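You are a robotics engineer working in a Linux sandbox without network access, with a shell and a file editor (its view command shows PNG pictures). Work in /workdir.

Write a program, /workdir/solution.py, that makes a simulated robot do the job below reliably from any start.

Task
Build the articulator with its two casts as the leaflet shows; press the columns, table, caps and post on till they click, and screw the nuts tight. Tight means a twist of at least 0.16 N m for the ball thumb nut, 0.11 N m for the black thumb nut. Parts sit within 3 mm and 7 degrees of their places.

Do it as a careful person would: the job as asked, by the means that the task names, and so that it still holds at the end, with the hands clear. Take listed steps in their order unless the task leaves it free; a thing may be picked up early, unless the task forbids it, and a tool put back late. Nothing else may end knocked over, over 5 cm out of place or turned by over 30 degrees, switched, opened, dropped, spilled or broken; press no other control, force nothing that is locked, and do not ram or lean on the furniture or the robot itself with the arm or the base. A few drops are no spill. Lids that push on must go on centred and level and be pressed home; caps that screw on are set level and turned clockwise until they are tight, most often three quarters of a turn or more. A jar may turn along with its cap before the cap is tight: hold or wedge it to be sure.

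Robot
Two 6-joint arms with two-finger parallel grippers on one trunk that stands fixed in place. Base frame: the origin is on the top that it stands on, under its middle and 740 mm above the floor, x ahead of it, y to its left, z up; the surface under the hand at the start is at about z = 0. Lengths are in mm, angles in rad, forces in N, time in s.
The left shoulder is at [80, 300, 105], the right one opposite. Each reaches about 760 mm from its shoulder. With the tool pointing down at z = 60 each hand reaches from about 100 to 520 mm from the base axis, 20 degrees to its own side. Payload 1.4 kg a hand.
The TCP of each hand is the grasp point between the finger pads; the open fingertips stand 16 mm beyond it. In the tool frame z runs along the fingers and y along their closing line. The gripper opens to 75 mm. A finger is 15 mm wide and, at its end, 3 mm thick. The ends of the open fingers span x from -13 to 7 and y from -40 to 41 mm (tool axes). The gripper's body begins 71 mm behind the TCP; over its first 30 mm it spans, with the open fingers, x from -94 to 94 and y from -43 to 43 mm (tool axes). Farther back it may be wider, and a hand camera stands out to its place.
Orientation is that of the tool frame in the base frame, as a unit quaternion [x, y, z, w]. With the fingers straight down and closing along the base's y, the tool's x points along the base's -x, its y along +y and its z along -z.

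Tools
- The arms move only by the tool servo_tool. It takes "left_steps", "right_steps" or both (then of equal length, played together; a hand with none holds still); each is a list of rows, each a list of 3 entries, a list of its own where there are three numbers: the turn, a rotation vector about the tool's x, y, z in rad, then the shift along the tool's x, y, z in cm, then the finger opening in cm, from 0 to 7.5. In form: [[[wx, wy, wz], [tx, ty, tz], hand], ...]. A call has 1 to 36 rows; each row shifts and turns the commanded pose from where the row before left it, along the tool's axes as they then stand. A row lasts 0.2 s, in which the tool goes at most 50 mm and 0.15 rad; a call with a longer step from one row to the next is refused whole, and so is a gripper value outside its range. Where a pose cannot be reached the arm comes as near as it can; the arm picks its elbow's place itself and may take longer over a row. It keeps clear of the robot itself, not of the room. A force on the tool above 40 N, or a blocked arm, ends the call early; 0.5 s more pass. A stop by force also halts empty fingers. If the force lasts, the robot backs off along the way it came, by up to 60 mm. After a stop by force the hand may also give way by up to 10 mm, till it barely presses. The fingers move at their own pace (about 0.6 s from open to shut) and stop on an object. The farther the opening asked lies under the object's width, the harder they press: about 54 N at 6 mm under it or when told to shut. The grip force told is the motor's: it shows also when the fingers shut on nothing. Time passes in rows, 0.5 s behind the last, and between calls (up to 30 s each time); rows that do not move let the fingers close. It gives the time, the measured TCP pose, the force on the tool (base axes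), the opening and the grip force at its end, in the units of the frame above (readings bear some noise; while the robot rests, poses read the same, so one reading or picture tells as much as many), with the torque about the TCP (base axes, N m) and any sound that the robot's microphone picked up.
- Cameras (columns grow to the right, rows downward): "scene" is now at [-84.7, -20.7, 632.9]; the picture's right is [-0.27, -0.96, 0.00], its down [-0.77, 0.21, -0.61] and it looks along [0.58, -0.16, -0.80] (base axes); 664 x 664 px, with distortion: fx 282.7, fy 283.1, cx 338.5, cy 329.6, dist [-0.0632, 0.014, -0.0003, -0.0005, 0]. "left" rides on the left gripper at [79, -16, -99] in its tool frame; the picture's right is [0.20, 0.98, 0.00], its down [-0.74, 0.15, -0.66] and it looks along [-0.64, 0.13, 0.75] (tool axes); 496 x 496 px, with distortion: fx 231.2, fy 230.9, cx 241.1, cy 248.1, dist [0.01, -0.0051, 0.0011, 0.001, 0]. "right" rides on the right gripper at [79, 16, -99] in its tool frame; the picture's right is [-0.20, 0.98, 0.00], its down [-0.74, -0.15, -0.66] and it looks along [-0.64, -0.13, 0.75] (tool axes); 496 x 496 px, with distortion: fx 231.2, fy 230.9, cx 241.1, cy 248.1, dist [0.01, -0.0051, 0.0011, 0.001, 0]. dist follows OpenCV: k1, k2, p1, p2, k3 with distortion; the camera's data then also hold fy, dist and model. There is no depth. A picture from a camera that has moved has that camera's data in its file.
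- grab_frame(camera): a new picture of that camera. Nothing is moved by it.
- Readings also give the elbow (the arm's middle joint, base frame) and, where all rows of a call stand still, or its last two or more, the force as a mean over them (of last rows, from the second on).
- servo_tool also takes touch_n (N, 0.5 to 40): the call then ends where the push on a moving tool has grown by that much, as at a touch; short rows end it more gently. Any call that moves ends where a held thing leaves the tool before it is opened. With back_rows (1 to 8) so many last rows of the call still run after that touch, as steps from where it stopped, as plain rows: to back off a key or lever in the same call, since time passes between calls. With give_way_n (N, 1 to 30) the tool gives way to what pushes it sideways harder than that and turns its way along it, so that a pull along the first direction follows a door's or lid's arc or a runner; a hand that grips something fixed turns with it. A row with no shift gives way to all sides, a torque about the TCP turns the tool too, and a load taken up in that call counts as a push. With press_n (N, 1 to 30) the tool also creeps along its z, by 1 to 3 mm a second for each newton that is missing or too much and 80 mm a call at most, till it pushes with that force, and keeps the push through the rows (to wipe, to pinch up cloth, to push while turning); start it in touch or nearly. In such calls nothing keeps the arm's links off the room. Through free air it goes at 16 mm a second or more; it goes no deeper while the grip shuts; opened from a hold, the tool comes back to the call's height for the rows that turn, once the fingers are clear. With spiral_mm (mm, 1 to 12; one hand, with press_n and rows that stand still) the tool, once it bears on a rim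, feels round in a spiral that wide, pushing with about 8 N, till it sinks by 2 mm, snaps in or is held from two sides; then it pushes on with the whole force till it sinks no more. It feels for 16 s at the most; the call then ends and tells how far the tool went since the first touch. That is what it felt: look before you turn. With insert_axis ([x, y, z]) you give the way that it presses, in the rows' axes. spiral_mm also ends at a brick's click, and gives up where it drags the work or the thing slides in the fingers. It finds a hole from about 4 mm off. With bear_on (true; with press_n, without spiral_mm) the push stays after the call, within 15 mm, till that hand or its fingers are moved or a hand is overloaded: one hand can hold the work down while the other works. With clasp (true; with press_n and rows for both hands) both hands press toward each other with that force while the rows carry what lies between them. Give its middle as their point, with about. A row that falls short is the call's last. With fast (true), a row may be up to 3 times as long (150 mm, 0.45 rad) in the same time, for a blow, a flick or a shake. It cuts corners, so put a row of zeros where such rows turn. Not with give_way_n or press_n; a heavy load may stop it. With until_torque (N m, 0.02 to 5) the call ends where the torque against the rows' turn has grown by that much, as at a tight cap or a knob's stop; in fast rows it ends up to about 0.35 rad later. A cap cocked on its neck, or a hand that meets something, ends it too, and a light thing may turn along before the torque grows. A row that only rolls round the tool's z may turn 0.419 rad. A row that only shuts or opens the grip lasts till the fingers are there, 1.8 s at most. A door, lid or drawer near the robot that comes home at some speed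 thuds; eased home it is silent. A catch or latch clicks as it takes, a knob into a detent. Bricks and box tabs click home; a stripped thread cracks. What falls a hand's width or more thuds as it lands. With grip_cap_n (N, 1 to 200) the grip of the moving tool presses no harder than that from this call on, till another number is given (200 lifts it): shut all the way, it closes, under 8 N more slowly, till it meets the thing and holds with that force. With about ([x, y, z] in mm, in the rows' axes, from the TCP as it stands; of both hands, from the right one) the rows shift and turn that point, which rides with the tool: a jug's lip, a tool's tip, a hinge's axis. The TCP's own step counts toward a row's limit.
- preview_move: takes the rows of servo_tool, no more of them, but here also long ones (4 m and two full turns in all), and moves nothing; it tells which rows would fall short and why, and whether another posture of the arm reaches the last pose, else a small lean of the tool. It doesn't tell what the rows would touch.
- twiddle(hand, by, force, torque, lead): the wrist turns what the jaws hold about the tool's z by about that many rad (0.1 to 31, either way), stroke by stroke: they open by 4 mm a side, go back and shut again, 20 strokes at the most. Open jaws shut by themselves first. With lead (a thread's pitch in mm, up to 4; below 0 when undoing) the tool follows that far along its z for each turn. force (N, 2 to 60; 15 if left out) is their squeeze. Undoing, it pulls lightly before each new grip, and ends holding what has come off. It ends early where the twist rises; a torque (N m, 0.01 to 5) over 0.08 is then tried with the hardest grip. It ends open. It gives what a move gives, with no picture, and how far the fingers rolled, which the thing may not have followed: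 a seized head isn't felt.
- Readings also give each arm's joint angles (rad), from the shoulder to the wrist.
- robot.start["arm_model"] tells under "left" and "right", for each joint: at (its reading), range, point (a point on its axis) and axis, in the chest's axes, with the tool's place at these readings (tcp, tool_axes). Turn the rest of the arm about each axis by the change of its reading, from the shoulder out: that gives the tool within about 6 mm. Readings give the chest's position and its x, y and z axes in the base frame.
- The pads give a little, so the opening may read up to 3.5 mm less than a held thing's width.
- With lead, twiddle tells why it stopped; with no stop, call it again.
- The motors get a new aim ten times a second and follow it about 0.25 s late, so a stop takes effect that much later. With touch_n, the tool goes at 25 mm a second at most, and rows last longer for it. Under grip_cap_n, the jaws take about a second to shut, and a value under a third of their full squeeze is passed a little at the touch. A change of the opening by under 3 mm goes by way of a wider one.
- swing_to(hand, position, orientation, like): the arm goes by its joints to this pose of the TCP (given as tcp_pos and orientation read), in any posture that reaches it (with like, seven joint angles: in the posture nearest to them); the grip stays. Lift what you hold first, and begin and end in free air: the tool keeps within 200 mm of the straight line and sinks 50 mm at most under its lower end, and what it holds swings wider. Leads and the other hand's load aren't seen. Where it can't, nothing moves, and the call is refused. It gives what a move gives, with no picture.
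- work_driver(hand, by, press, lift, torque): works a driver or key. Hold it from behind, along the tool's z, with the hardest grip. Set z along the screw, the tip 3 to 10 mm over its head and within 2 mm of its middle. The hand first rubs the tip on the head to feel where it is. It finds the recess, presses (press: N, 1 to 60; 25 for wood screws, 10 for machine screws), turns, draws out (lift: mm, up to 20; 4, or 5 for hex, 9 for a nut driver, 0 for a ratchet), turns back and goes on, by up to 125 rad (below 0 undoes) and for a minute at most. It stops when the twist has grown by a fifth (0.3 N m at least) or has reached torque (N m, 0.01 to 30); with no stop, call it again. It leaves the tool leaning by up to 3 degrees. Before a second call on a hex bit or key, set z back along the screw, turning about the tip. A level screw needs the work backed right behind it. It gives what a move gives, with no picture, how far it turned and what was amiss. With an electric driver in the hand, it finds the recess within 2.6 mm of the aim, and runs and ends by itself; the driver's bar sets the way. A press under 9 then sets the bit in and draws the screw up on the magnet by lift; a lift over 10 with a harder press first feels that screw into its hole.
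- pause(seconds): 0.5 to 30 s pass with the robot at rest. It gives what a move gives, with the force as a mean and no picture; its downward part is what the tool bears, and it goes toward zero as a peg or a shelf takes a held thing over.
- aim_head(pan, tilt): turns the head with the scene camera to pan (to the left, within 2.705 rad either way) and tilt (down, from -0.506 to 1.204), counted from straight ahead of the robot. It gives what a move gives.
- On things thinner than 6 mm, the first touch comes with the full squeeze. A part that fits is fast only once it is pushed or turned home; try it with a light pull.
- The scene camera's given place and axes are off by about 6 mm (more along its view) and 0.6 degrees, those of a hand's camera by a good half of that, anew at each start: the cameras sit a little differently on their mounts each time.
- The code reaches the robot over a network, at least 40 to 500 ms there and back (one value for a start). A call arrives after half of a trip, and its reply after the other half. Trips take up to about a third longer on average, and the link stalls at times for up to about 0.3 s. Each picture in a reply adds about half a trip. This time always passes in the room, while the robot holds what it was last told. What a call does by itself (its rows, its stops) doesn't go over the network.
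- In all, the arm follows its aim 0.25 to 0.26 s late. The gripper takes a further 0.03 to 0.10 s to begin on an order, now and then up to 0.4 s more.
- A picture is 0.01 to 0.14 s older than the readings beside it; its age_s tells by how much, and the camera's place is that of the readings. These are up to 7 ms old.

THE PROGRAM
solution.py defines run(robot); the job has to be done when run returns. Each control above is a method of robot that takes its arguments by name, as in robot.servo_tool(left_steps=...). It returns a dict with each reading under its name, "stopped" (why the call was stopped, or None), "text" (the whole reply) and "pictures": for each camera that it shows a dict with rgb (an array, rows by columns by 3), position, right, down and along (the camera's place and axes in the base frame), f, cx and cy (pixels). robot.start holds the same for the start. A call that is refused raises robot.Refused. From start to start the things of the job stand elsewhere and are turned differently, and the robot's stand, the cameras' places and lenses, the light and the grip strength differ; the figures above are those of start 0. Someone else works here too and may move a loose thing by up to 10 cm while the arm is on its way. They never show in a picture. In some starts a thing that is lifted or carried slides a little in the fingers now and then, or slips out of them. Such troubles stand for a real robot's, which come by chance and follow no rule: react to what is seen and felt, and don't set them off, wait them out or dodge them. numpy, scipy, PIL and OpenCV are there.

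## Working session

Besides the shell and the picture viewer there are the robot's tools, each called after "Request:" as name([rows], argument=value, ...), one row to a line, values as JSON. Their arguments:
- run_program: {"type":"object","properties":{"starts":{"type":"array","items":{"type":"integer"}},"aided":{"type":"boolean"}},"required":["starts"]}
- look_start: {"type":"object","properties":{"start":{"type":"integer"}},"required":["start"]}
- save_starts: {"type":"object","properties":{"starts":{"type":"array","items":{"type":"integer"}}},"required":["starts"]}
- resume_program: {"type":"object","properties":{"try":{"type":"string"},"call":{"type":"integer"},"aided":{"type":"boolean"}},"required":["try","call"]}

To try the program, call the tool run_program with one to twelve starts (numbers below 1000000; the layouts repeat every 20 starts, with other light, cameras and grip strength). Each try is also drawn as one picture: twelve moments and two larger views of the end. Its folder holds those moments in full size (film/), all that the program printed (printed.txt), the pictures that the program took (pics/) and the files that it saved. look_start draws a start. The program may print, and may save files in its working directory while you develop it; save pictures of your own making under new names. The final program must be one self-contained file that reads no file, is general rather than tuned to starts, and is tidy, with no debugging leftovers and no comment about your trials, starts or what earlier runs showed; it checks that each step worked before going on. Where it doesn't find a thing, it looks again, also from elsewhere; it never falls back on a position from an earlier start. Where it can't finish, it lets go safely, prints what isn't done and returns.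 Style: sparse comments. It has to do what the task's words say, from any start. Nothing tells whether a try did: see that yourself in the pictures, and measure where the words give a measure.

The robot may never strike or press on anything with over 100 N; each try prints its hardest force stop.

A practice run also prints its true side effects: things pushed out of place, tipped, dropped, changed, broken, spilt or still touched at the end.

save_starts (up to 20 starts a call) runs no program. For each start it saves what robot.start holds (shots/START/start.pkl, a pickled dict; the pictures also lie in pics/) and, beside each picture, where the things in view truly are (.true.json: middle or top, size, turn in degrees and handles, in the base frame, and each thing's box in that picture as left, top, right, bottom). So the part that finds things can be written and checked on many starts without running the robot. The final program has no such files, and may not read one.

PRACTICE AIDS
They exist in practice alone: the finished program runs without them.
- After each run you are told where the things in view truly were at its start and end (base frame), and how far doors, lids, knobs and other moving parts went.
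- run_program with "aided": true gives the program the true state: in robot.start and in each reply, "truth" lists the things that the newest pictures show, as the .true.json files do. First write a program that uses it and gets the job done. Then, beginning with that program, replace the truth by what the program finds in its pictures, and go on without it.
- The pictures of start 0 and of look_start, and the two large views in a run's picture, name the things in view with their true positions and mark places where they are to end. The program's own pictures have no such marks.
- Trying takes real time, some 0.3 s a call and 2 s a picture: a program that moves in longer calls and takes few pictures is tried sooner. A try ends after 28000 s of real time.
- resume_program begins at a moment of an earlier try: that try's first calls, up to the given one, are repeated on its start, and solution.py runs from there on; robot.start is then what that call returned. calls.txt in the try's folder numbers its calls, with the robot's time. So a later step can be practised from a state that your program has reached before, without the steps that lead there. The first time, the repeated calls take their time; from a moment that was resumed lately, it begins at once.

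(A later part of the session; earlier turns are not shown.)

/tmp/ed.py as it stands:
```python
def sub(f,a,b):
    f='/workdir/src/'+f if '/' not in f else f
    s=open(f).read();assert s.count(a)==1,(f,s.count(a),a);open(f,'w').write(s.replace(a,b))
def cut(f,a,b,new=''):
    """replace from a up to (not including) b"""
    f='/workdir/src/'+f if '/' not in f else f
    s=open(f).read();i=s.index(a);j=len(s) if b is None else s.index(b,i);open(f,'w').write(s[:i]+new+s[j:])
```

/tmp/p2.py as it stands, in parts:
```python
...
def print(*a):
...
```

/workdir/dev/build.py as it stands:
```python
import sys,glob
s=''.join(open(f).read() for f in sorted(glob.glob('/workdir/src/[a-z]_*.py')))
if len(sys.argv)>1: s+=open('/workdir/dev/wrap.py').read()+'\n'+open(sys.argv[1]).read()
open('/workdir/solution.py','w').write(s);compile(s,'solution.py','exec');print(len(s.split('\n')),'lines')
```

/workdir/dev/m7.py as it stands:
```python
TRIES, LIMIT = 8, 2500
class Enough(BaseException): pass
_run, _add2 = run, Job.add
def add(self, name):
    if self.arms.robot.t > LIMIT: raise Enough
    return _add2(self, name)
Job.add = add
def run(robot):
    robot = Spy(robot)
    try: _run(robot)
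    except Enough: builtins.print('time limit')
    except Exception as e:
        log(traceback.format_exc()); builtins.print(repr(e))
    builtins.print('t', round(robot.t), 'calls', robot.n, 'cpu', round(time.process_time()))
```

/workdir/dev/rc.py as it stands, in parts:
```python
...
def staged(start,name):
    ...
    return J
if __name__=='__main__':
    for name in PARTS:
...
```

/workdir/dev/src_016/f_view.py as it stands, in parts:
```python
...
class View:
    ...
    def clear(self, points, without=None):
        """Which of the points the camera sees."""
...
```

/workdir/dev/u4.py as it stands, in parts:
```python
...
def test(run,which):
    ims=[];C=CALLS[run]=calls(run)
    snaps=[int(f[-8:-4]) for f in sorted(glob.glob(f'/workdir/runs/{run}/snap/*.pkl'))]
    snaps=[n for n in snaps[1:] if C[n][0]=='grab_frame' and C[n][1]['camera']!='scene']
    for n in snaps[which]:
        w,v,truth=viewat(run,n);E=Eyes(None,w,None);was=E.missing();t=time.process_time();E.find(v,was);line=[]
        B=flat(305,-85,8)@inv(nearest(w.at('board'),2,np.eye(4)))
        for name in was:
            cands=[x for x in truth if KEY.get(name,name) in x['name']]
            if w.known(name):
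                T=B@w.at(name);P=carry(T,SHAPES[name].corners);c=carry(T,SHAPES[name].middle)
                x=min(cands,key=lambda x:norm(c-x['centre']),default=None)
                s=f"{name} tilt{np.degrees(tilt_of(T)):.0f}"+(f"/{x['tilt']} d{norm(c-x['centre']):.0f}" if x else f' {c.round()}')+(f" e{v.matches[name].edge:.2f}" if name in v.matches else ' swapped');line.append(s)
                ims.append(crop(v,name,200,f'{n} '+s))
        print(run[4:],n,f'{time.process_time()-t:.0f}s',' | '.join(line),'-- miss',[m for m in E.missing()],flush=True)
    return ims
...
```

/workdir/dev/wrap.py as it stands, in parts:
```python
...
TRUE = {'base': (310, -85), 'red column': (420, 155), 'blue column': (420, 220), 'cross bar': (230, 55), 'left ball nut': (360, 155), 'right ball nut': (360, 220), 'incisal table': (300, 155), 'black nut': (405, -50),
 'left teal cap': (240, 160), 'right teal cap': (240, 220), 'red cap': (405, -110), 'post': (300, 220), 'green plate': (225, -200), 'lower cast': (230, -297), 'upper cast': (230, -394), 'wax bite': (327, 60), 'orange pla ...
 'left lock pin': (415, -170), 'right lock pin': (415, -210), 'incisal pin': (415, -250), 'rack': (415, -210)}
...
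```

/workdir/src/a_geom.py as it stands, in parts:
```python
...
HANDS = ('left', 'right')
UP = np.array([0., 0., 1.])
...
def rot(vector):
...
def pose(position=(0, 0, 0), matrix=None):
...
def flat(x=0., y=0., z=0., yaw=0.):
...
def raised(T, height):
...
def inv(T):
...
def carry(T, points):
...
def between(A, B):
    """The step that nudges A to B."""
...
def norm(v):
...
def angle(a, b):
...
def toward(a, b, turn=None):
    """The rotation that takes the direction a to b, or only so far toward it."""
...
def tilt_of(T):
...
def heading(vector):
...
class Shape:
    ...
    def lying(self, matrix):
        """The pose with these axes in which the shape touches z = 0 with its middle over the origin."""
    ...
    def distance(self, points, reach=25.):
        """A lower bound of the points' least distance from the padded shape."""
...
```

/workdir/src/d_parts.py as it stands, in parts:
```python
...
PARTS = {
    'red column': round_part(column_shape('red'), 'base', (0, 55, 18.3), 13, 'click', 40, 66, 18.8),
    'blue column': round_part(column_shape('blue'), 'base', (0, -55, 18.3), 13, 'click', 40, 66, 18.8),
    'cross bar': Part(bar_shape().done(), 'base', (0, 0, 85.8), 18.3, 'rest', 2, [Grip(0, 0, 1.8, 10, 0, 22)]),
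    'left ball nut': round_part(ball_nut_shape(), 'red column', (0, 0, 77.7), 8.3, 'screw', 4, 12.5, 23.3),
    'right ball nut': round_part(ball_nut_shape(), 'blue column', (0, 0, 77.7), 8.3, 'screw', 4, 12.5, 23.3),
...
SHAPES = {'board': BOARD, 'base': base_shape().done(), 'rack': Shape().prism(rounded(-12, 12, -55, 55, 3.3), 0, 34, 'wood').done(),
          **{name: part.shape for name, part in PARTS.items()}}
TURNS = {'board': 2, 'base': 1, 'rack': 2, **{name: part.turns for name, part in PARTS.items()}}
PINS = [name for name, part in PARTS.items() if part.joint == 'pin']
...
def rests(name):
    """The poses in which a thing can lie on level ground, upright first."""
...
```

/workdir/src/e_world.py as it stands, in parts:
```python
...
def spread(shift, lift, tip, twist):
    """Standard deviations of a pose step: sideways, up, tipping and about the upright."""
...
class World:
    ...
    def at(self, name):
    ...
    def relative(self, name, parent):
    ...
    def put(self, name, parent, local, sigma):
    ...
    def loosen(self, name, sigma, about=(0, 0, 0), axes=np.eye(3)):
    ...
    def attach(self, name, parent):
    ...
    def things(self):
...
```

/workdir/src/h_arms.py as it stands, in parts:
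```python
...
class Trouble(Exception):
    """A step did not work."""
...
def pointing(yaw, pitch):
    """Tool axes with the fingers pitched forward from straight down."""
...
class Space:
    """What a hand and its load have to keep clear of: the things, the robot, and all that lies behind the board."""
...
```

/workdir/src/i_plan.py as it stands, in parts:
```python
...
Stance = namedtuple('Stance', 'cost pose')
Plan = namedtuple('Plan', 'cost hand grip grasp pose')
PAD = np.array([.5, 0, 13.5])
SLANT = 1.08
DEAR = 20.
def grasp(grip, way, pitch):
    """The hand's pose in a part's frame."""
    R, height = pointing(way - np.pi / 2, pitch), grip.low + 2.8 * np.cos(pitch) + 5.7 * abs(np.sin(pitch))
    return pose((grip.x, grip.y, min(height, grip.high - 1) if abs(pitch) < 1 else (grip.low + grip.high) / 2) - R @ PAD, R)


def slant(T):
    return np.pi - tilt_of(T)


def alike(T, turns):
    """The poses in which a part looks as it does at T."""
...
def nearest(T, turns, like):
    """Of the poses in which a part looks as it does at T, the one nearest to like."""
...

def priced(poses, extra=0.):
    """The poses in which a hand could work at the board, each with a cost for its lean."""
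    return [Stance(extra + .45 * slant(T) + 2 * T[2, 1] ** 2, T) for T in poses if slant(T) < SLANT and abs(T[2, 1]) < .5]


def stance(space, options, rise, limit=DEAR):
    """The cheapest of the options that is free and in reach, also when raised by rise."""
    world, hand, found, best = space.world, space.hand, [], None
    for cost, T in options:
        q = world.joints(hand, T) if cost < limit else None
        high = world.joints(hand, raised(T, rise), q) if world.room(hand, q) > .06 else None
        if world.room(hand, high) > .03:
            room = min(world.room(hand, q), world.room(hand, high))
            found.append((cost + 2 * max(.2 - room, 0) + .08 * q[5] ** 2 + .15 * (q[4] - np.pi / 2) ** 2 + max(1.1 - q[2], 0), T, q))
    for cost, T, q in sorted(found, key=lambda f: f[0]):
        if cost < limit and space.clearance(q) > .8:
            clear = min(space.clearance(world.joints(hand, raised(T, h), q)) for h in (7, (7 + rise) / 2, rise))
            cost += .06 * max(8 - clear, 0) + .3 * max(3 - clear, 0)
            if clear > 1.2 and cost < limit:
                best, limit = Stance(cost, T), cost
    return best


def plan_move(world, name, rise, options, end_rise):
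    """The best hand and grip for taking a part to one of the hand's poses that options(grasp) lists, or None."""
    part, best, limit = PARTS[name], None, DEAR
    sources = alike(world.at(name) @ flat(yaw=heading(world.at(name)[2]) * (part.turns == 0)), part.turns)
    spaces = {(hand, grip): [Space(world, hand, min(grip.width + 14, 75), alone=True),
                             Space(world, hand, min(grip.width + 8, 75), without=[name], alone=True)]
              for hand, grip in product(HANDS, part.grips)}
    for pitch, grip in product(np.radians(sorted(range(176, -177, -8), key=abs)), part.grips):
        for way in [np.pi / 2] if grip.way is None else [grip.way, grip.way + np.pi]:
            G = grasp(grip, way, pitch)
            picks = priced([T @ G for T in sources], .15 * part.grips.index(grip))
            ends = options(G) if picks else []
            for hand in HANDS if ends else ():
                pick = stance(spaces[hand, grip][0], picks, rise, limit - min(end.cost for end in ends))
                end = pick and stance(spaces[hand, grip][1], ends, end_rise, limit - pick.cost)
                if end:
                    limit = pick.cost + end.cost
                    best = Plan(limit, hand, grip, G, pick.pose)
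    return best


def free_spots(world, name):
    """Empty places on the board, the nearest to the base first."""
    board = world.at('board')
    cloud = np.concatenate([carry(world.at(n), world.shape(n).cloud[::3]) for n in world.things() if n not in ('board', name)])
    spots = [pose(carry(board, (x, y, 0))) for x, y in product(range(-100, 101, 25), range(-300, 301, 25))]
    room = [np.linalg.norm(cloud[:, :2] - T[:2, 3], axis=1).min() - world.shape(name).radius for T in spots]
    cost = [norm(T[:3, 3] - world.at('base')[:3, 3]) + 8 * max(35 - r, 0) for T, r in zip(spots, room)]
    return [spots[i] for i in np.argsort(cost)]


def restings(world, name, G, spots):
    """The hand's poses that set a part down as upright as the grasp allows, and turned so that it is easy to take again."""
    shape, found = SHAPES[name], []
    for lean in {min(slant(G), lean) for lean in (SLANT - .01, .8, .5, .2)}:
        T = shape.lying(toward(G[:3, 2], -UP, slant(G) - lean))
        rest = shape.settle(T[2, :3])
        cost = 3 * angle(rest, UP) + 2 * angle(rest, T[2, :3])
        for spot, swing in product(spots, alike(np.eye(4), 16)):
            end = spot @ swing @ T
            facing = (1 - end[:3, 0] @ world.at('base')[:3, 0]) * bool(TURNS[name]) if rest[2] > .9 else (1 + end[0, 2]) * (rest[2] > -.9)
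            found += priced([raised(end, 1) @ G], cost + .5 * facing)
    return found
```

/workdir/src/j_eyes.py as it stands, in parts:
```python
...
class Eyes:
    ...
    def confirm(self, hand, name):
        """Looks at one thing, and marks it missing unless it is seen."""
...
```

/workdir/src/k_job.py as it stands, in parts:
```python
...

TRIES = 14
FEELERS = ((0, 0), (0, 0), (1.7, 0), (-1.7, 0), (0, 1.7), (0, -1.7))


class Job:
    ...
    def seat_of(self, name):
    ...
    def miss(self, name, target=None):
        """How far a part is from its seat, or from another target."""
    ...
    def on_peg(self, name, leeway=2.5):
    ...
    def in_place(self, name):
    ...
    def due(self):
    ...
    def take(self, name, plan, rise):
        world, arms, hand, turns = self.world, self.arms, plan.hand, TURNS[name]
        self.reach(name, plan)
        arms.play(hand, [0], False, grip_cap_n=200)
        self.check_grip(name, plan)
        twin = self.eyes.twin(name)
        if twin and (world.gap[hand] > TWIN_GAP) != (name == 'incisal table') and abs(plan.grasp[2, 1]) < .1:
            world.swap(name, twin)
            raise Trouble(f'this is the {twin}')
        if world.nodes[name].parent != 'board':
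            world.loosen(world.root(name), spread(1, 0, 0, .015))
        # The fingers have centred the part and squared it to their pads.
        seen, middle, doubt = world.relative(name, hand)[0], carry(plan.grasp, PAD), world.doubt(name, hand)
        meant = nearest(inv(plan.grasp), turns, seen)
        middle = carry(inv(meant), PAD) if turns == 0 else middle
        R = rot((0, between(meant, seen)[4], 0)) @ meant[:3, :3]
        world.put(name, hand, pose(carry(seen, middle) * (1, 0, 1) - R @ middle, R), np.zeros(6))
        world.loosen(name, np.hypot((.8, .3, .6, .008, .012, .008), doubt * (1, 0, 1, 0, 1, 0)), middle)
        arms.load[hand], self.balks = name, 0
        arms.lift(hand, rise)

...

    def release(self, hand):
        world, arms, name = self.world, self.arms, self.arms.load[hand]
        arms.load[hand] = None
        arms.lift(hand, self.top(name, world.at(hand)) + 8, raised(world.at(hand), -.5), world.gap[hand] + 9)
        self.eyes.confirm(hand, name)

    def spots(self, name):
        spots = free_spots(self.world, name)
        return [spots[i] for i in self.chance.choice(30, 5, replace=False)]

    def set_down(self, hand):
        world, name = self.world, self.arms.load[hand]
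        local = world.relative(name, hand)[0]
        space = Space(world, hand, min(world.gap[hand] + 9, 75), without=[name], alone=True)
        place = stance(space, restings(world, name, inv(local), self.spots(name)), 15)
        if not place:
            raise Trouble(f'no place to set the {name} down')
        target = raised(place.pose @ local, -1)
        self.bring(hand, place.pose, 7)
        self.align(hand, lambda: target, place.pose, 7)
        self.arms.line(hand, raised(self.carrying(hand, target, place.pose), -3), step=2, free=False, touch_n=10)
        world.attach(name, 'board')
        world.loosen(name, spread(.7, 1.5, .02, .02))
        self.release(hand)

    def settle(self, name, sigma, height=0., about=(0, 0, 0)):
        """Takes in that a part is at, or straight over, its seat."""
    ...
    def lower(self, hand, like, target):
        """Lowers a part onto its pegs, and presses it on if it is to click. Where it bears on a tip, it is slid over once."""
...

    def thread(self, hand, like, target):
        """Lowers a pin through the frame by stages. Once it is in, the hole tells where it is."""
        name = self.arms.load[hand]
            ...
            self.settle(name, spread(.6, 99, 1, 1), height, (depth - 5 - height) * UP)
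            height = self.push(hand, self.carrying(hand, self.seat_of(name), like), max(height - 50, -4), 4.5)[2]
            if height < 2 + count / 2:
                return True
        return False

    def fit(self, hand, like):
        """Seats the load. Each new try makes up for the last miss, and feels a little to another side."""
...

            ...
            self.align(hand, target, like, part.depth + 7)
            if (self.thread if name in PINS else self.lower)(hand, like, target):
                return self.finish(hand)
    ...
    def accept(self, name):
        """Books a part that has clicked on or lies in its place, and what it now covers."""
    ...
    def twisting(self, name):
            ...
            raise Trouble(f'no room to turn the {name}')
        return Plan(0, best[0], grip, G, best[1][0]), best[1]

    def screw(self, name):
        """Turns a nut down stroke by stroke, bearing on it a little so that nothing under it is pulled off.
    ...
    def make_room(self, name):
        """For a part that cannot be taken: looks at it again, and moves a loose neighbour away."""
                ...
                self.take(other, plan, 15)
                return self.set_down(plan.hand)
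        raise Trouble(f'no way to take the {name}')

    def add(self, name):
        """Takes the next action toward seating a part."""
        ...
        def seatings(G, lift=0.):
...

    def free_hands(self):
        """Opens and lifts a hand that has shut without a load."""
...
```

```bash
cd /workdir; cat > /tmp/e4.py <<'E'
exec(open('/workdir/dev/ed.py').read())
cut('i_plan.py','def plan_move(','def free_spots(','''def plan_move(world, name, rise, ends, end_rise, places=None):
    """The best hand and grip for taking a part to one of the hand's poses that ends(grasp) lists, or None.
    With places, the part is thought to lie at the best of these."""
    part, best, limit = PARTS[name], None, DEAR
    sources = places or alike(world.at(name) @ flat(yaw=heading(world.at(name)[2]) * (part.turns == 0)), part.turns)
    spaces = {(hand, grip): [Space(world, hand, min(grip.width + 14, 75), without=[name] * bool(places), alone=True),
                             Space(world, hand, min(grip.width + 8, 75), without=[name], alone=True)]
              for hand, grip in product(HANDS, part.grips)}
    for pitch, grip in product(np.radians(sorted(range(176, -177, -8), key=abs)), part.grips):
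        for way in [np.pi / 2] if grip.way is None else [grip.way, grip.way + np.pi]:
            G = grasp(grip, way, pitch)
            picks = priced(np.array(sources) @ G, .15 * part.grips.index(grip))
            options = ends(G) if picks else []
            for hand in HANDS if options else ():
                pick = stance(spaces[hand, grip][0], picks, rise, limit - min(end.cost for end in options))
                end = pick and stance(spaces[hand, grip][1], options, end_rise, limit - pick.cost)
                if end:
                    limit = pick.cost + end.cost
                    best = Plan(limit, hand, grip, G, pick.pose, ends)
    return best


''')
sub('i_plan.py',"'cost hand grip grasp pose')","'cost hand grip grasp pose ends')")
sub('k_job.py',"best[1][0]), best[1]","best[1][0], None), best[1]")
cut('i_plan.py','def priced(','def stance(','''def priced(poses, extra=0.):
    """The poses in which a hand could work at the board, each with a cost for its lean."""
    poses = np.array(poses)
    lean, roll = np.arccos(np.clip(-poses[:, 2, 2], -1, 1)), abs(poses[:, 2, 1])
    cost = extra + .45 * lean + 2 * roll ** 2
    return [Stance(cost[i], poses[i]) for i in np.flatnonzero((lean < SLANT) & (roll < .5))]


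''')
cut('i_plan.py','def free_spots(',None,'''def free_spots(world, name):
    """Empty places on the board, the nearest to the base first."""
    board = world.at('board')
    cloud = np.concatenate([carry(world.at(n), world.shape(n).cloud[::3]) for n in world.things() if n not in ('board', name)])
    spots = [pose(carry(board, (x, y, 0))) for x, y in product(range(-100, 101, 25), range(-300, 301, 25))]
    room = [np.linalg.norm(cloud[:, :2] - T[:2, 3], axis=1).min() - world.shape(name).radius for T in spots]
    cost = [norm(T[:3, 3] - world.at('base')[:3, 3]) + 8 * max(35 - r, 0) for T, r in zip(spots, room)]
    return [spots[i] for i in np.argsort(cost)]


def spread_over(spots, T):
    return np.array([spot @ swing @ T for spot, swing in product(spots, alike(np.eye(4), 16))])


def restings(world, name, G, spots, most=np.pi):
    """The hand's poses that set a part down as upright as the grasp allows, and turned so that it is easy to take again."""
    shape, found = SHAPES[name], []
    for lean in {min(slant(G), lean) for lean in (SLANT - .01, .9, .75, .5, .2)}:
        T = shape.lying(toward(G[:3, 2], -UP, slant(G) - lean))
        rest = shape.settle(T[2, :3])
        if angle(rest, UP) <= most:
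            ends = spread_over(spots, raised(T, 1))
            facing = (1 - ends[:, :3, 0] @ world.at('base')[:3, 0]) * bool(TURNS[name]) if rest[2] > .9 else (1 + ends[:, 0, 2]) * (rest[2] > -.9)
            found += priced(ends @ G, 3 * angle(rest, UP) + 2 * angle(rest, T[2, :3]) + .5 * facing)
    return found


def layings(world, name, spots):
    """Poses at the spots in which a part rests the same way up as now."""
    up = SHAPES[name].settle(world.at(name)[2, :3])
    T = max(rests(name), key=lambda T: T[2, :3] @ up if TURNS[name] else -abs(T[2, 2] - up[2]))
    return [end for S in alike(T, TURNS[name] or 1 + (abs(up[2]) < .9)) for end in spread_over(spots, S)]


def nearings(places, wish, turns):
    """Lists for a grasp the hand's poses that lay a part at the places, the nearer to the wished one the cheaper."""
    steps = np.array([between(nearest(wish, turns, T), T) for T in places])
    cost = np.linalg.norm(steps[:, :3], axis=1) / 60 + 2 * np.linalg.norm(steps[:, 3:], axis=1)
    return lambda G: priced([raised(T, 1) @ G for T in places], cost)
''')
cut('k_job.py','''        # The fingers have centred the part''','''        world.put(name, hand, pose(''','''        # The fingers have centred the part and squared it to their pads.
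        meant, middle, doubt = inv(plan.grasp), carry(plan.grasp, PAD), world.doubt(name, hand)
        seen = nearest(world.relative(name, hand)[0], TURNS[name], meant)
        R = rot((0, between(meant, seen)[4], 0)) @ meant[:3, :3]
''')
sub('k_job.py','''        world, arms, hand, turns = self.world, self.arms, plan.hand, TURNS[name]
        self.reach''','''        world, arms, hand = self.world, self.arms, plan.hand
        self.reach''')
cut('k_job.py','    def spots(','''        if not place:
            raise Trouble(f'no place''','''    def spots(self, name, count=5):
        spots = free_spots(self.world, name)
        return [spots[i] for i in self.chance.choice(8 * count, count, replace=False)]

    def set_down(self, hand, ends=None):
        world, name = self.world, self.arms.load[hand]
        local = world.relative(name, hand)[0]
        space = Space(world, hand, min(world.gap[hand] + 9, 75), without=[name], alone=True)
        place = ends and stance(space, ends(inv(local)), 15) or stance(space, restings(world, name, inv(local), self.spots(name, 9)), 15)
''')
sub('k_job.py','return self.set_down(plan.hand)','return self.set_down(plan.hand, plan.ends)')
cut('k_job.py','    def add(','    def free_hands(','''    def seatings(self, name, G, lift=0.):
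        return priced([raised(T, lift) @ G for T in alike(self.seat_of(name), PARTS[name].turns)])

    def choose(self, name, rise):
        """Plans to seat a part, or to set it more upright; else to lay it where one of these can be done, or anywhere."""
        world, spots = self.world, self.spots(name)

        def headway(places=None):
            most = tilt_of(places[0] if places else world.at(name)) - .3
            return (plan_move(world, name, rise, lambda G: self.seatings(name, G), PARTS[name].depth + 8, places)
                    or plan_move(world, name, rise, lambda G: restings(world, name, G, spots, most), 15, places))

        plan = headway()
        if not plan:
            places = layings(world, name, self.spots(name, 10))
            later = headway(places)
            plan = later and plan_move(world, name, rise, nearings(places, later.pose @ inv(later.grasp), TURNS[name]), 15)
        return plan or plan_move(world, name, rise, lambda G: restings(world, name, G, spots), 15)

    def add(self, name):
        """Takes the next action toward seating a part."""
        world, arms, part, ends = self.world, self.arms, PARTS[name], None
        for hand, load in arms.load.items():
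            if load and (load != name or self.balks > 1):
                return self.set_down(hand)
        if part.joint == 'click' and self.on_peg(name, 5):
            self.accept(name)
            if self.in_place(name):
                return None
        if part.joint == 'screw' and self.on_peg(name):
            return self.screw(name)
        if name not in arms.load.values():
            off = self.miss(name)
            rise = 42 if world.nodes[name].parent == 'rack' else 15 + max(part.depth - off[2], 0) * (norm(off[:2]) < 15 and off[2] > -5)
            plan = self.choose(name, rise)
            if not plan:
                return self.make_room(name)
            arms.heard.clear()
            self.take(name, plan, rise)
            ends = plan.ends
        hand = world.nodes[name].parent
        space = Space(world, hand, min(world.gap[hand] + 9, 75), without=[name], alone=True)
        place = stance(space, self.seatings(name, inv(world.nodes[name].local), 2.5), part.depth + 3)
        return self.fit(hand, place.pose) if place else self.set_down(hand, ends)

''')
E
python3 /tmp/e4.py; cat > dev/rc2.py <<'E'
exec(open('/workdir/dev/rc.py').read().split("if __name__")[0])
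def trial(name,rest,seed):
    rng=np.random.default_rng(seed);J=staged(seed%20,name);w=J.world;sh=SHAPES[name];part=PARTS[name];J.chance=rng
    a,b=np.array(TRUE[name]),J.seat_of(name)[:2,3]
    for _ in range(200):
        p=a+(b-a)*rng.random()+rng.normal(0,50,2);T=flat(*p,8,rng.uniform(0,6.28))@rest
        P=carry(T,sh.cloud)
        if (abs(p-(305,-85))<(145,345)).all() and min(w.shape(n).distance(carry(inv(w.at(n)),P)) for n in w.things() if n not in('board',name))>3: break
    def lay(n,T): w.put(n,None,T,np.zeros(6));w.attach(n,'board')
    lay(name,T);out=[f'{name} {np.degrees(tilt_of(T)):.0f}@{p.round()}'];t=time.process_time()
    for k in range(7):
        plan=J.choose(name,15);n=name
        if not plan:
            cloud=carry(w.at(name),sh.cloud)
            gaps={o:SHAPES[o].distance(carry(inv(w.at(o)),cloud),60) for o in J.due() if o!=name and w.nodes[o].parent=='board'}
            for n in sorted(gaps,key=gaps.get)[:3]:
                spots=J.spots(n);plan=gaps[n]<45 and plan_move(w,n,15,lambda G:restings(w,n,G,spots),15)
                if plan: break
            if not plan: out.append('NOPLAN');break
        space=Space(w,plan.hand,min(plan.grip.width+8,75),without=[n],alone=True);s=f'{plan.hand[0]}{np.degrees(slant(plan.pose)):.0f}/p{np.degrees(slant(plan.grasp)):.0f}'
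        if n==name and stance(space,J.seatings(name,plan.grasp,2.5),part.depth+3): out.append(s+' SEAT');break
        e=stance(space,plan.ends(plan.grasp),15);T=e.pose@inv(plan.grasp);up=SHAPES[n].settle(T[2,:3])
        R=toward(T[:3,:3]@up,UP)@T[:3,:3];c=carry(T,SHAPES[n].middle);lay(n,flat(c[0],c[1],8)@SHAPES[n].lying(R))
        out.append(('' if n==name else n+':')+s+f'>{np.degrees(tilt_of(T)):.0f}>{np.degrees(tilt_of(w.at(n))):.0f}@{c[:2].round()}')
    else: out.append('LOOP')
    print(' | '.join(out),f'{time.process_time()-t:.0f}s',flush=True)
if __name__=='__main__':
    k=int(sys.argv[1])
    for name in sys.argv[3].split(','):
        R=rests(name)
        for i in range(int(sys.argv[2])): trial(name,R[-1-(i*5)%len(R)] if name not in PINS else R[0],k+i)
E
(timeout 550 python3 dev/rc2.py 0 4 "left lock pin,right lock pin,incisal pin" > /tmp/r1.txt 2>&1 &) ; timeout 550 python3 dev/rc2.py 0 3 "red column,left ball nut,left teal cap" ; cat /tmp/r1.txt
```

```text
red column 90@[309.  16.] | l38/p128>90>90@[205. 190.] | l34/p56 SEAT 18s
red column 0@[405.  77.] | l8/p8 SEAT 2s
red column 90@[411.  28.] | r34/p56 SEAT 1s
left ball nut 180@[270.  23.] | l52/p128>99>90@[205.  90.] | r34/p56 SEAT 10s
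left ball nut 113@[375.  77.] | l49/p64>21>0@[255.  90.] | r8/p8 SEAT 7s
left ball nut 90@[387.  28.] | r37/p56 SEAT 1s
left teal cap 180@[278.  71.] | l4/p176>165>180@[330.  65.] | l4/p176>165>180@[355.  40.] | l4/p176>165>180@[405. -10.] | r4/p176>165>180@[ 330. -210.] | r4/p176>165>180@[255.  65.] | l4/p176>165>180@[355.  40.] | l4/p176>165>180@[405. -10.] | LOOP 273s
left teal cap 0@[317.  79.] | r16/p16 SEAT 2s
left teal cap 90@[232.  90.] | l34/p56 SEAT 1s
left lock pin 83@[348. -13.] | l27/p56>83>90@[255. 115.] | l2/p88>83>90@[255. 115.] | r10/p80>83>90@[205.  65.] | l2/p88>83>90@[380. 140.] | l2/p88>83>90@[280. 140.] | l42/p48 SEAT 100s
left lock pin 83@[ 386. -194.] | NOPLAN 17s
left lock pin 83@[ 361. -161.] | red cap:r0/p0>0>0@[ 405. -110.] | red cap:r0/p0>0>0@[ 330. -235.] | NOPLAN 57s
left lock pin 83@[373. -90.] | red cap:r16/p16>0>0@[ 330. -210.] | r3/p80>83>90@[205. 115.] | l2/p88>83>90@[280. 140.] | l2/p88>83>90@[255. 140.] | l2/p88>83>90@[355. 140.] | l2/p88>83>90@[330. 140.] | l2/p88>83>90@[205.  90.] | LOOP 127s
```

```bash
cd /workdir; cat > /tmp/e5.py <<'E'
exec(open('/workdir/dev/ed.py').read())
cut('i_plan.py','''    R, height = pointing(''','''def slant(''','''    R, beyond = pointing(way - np.pi / 2, pitch), 2.8 * abs(np.cos(pitch)) + 5.7 * abs(np.sin(pitch))
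    heights = min(grip.low + beyond, grip.high - 1), (grip.low + grip.high) / 2, max(grip.high - beyond - 2, grip.low)
    return pose((grip.x, grip.y, heights[np.searchsorted((1, 2), abs(pitch))]) - R @ PAD, R)


''')
cut('k_job.py','    def seatings(','    def choose(','''    def seatings(self, name, G, lift=0.):
        """The hand's poses at a part's seat. A pin may be let go higher, to drop the rest of its way."""
        seats = np.array(alike(self.seat_of(name), PARTS[name].turns))
        return [option for drop in DROPS[:None if name in PINS else 1]
                for option in priced([raised(T, lift + drop) @ G for T in seats], drop / 16)]

''')
sub('k_job.py','TRIES = 14\n','TRIES = 14\nDROPS = (0, 22)\n')
sub('k_job.py','''        place = stance(space, self.seatings(name, inv(world.nodes[name].local), 2.5), part.depth + 3)
        return self.fit(hand, place.pose) if place else self.set_down(hand, ends)
''','''        place = stance(space, self.seatings(name, inv(world.nodes[name].local), 2.5), part.depth + 3)
        if not place:
            return self.set_down(hand, ends)
        drop = (place.pose @ world.nodes[name].local - self.seat_of(name))[2, 3] - 2.5
        return self.fit(hand, raised(place.pose, -drop), drop)
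''')
sub('k_job.py','def fit(self, hand, like):','def fit(self, hand, like, drop):')
sub('k_job.py','''            if (self.thread if name in PINS else self.lower)(hand, like, target):''','''            if self.thread(hand, like, target, drop) if name in PINS else self.lower(hand, like, target):''')
sub('k_job.py','def thread(self, hand, like, target):','def thread(self, hand, like, target, drop):')
sub('k_job.py','''max(height - 50, -4), 4.5)[2]
            if height < 2 + count / 2:''','''max(height - 50, drop - 4), 4.5)[2]
            if height < drop + 2 + count / 2:''')
sub('k_job.py','''        world.loosen(name, spread(.7, 1.5, .02, .02))
        self.release(hand)
        print(''','''        world.loosen(name, spread(.7, 1.5, .02, .02))
        self.release(hand, self.miss(name)[2] * (name in PINS))
        print(''')
sub('k_job.py','''    def release(self, hand):''','''    def release(self, hand, drop=0.):''')
sub('k_job.py','''world.gap[hand] + 9)
        self.eyes.confirm(hand, name)''','''world.gap[hand] + 9)
        world.nodes[name].local = raised(world.nodes[name].local, -drop)
        world.loosen(name, spread(0, drop / 4, drop / 600, 0))
        self.eyes.confirm(hand, name)''')
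E
python3 /tmp/e5.py; grep -n "located" src/e_world.py | head -20; (timeout 500 python3 dev/rc2.py 0 5 "left lock pin,right lock pin,incisal pin" > /tmp/r1.txt 2>&1 &) ; timeout 500 python3 dev/rc2.py 0 3 "left teal cap,red cap,post,incisal table,green plate,wax bite" ; cat /tmp/r1.txt
```

```text
30:        self.q, self.read, self.gap, self.mounts, self.located = {}, {}, {}, {}, {}
58:        self.read[hand], self.q[hand], self.located = T, q, {}
85:        if name not in self.located:
86:            self.located[name] = self.work_out(name)
87:        return self.located[name]
117:        node.parent, node.local, node.known, self.located = parent, local, True, {}
129:        node.local, self.located = node.local @ node.shape.reversal, {}
137:        self.cover, self.located = self.cover[np.ix_(order, order)], {}
156:        node.parent, self.located = parent, {}
170:        self.located = {}
182:        self.joint_errors, self.cover, self.located = dict(saved[1]), saved[2].copy(), {}
left teal cap 180@[278.  71.] | r44/p136>93>90@[ 305. -210.] | r20/p104>61>0@[ 255. -210.] | r16/p16 SEAT 16s
left teal cap 0@[317.  79.] | r16/p16 SEAT 2s
left teal cap 90@[232.  90.] | l34/p56 SEAT 1s
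red cap 180@[250. -24.] | l52/p128>99>90@[280.  40.] | l34/p56 SEAT 7s
red cap 0@[ 361. -129.] | l24/p24 SEAT 3s
red cap 90@[376.   1.] | l34/p56 SEAT 1s
post 180@[300.  58.] | r44/p136>107>90@[ 230. -185.] | r34/p56 SEAT 9s
post 0@[346.  80.] | r16/p16 SEAT 2s
post 90@[276. 120.] | l34/p56 SEAT 1s
incisal table 180@[225.  34.] | l52/p128>99>90@[230.  90.] | l34/p56 SEAT 5s
incisal table 0@[286.  49.] | r0/p0 SEAT 1s
incisal table 90@[246.  72.] | l34/p56 SEAT 1s
green plate 168@[ 175. -169.] | l52/p120>68>0@[405. 215.] | l16/p16 SEAT 5s
green plate 90@[ 255. -191.] | r24/p112>60>0@[ 230. -160.] | r48/p48 SEAT 3s
green plate 0@[ 205. -191.] | l40/p40 SEAT 2s
wax bite 180@[393.  23.] | l44/p136>93>90@[205.  15.] | r58/p32>0>0@[ 230. -185.] | r0/p0 SEAT 7s
wax bite 90@[254.  16.] | NOPLAN 1s
wax bite 90@[278.  69.] | l46/p48>0>0@[230.  15.] | r0/p0 SEAT 4s
left lock pin 83@[348. -13.] | l35/p48 SEAT 2s
left lock pin 83@[ 386. -194.] | NOPLAN 18s
left lock pin 83@[ 361. -161.] | red cap:r0/p0>0>0@[ 405. -110.] | red cap:r0/p0>0>0@[ 330. -235.] | NOPLAN 39s
```

```bash
cd /workdir; python3 dev/build.py dev/m7.py; (time python3 dev/sim.py 7) 2>&1 | tail -6; grep -E "plan|strokes|^ADD" /tmp/sim_start7/log.txt | paste -sd' ' | fold -w 220; sleep 100; cat /tmp/r1.txt
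```

```text
2280 lines
t 774 calls 301 cpu 79
cpu 113 sim 774

real	1m55.009s
user	1m18.831s
sys	0m0.196s
ADD red column   plan 1.5s left c0.33 grip0 pitch 8 slant 8 yaw -75 ADD blue column   plan 3.4s left c0.57 grip0 pitch 24 slant 24 yaw -13 ADD cross bar   plan 0.5s right c0.25 grip0 pitch 8 slant 8 yaw 90 ADD left ball 
nut   plan 1.9s left c0.32 grip0 pitch 16 slant 16 yaw -29 ADD left ball nut   strokes right 15 ADD right ball nut   plan 3.4s left c0.57 grip0 pitch 32 slant 32 yaw -14 ADD right ball nut   strokes right 15 ADD green pl
ate   plan 1.8s right c0.68 grip0 pitch 16 slant 16 yaw 138 ADD incisal table   plan 0.5s left c0.06 grip0 pitch 0 slant 0 yaw -29 ADD lower cast   plan 3.2s left c1.13 grip0 pitch 48 slant 48 yaw -42 ADD wax bite   plan
 0.7s right c0.42 grip0 pitch 16 slant 16 yaw 20 ADD upper cast   plan 0.9s right c0.39 grip0 pitch 0 slant 0 yaw -42 ADD orange plate   plan 1.3s right c0.84 grip2 pitch 16 slant 16 yaw 90 ADD upper frame   plan 0.4s ri
ght c0.44 grip0 pitch 16 slant 16 yaw 0 ADD black nut   plan 1.3s right c0.33 grip0 pitch 8 slant 8 yaw 77 ADD black nut   strokes right 16 ADD post   plan 3.9s left c0.63 grip0 pitch 24 slant 24 yaw -13 ADD left teal ca
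p   plan 2.6s right c0.38 grip0 pitch 16 slant 16 yaw 65 ADD right teal cap   plan 3.5s right c0.57 grip0 pitch 32 slant 32 yaw 63 ADD incisal pin   plan 3.9s right c0.63 grip0 pitch 32 slant 32 yaw -12 ADD left lock pin
   plan 3.6s right c0.75 grip0 pitch 16 slant 16 yaw 63 ADD right lock pin   plan 3.0s right c0.59 grip0 pitch 24 slant 24 yaw 18 ADD red cap   plan 1.2s right c0.34 grip0 pitch 16 slant 16 yaw 63
left lock pin 83@[348. -13.] | l35/p48 SEAT 2s
left lock pin 83@[ 386. -194.] | NOPLAN 18s
left lock pin 83@[ 361. -161.] | red cap:r0/p0>0>0@[ 405. -110.] | red cap:r0/p0>0>0@[ 330. -235.] | NOPLAN 39s
left lock pin 83@[373. -90.] | red cap:r16/p16>0>0@[ 330. -210.] | r3/p80>83>90@[205. 115.] | l42/p48 SEAT 28s
left lock pin 83@[307.  20.] | NOPLAN 13s
right lock pin 83@[348. -66.] | NOPLAN 19s
right lock pin 83@[ 372. -155.] | red cap:r0/p0>0>0@[ 355. -235.] | NOPLAN 41s
right lock pin 83@[ 361. -205.] | r35/p48 SEAT 1s
right lock pin 83@[ 394. -302.] | r27/p56 SEAT 2s
right lock pin 83@[ 351. -182.] | r43/p40 SEAT 2s
incisal pin 88@[ 231. -191.] | l32/p56 SEAT 2s
incisal pin 88@[ 333. -220.] | r32/p120>88>88@[ 205. -235.] | r32/p56 SEAT 15s
incisal pin 88@[ 331. -227.] | r32/p56 SEAT 1s
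incisal pin 88@[ 268. -215.] | NOPLAN 15s
incisal pin 88@[196. -11.] | l32/p56 SEAT 1s
88>83>90@[ 205. -235.] | r2/p88>83>90@[ 255. -310.] | LOOP 91s
```

```bash
cd /workdir; pkill -f rc2.py; sed -i 's/TRIES, LIMIT = 8, 2500/TRIES, LIMIT = 8, 2200/' dev/m7.py; python3 dev/build.py dev/m7.py; tail -3 /tmp/sim_start7/log.txt | cut -c1-100; nohup nice -n 19 python3 dev/rc2.py 20 8 "red column,blue column,cross bar,left ball nut,green plate,incisal table,lower cast,wax bite,upper cast,orange plate,upper frame,black nut,post,right teal cap,red cap" > /tmp/r2.txt 2>&1 & 
```

```text
2280 lines
  ends [  0.01   0.01 121.71] [ 0.05  0.01 60.05]
301 t774  r=13rows [   4.3 -353.6  -26. ] [ 0.46 -0.11  1.32] g26 -> [311.2, -391.7, 216.5] F [-1.2,
The articulator is built.
```

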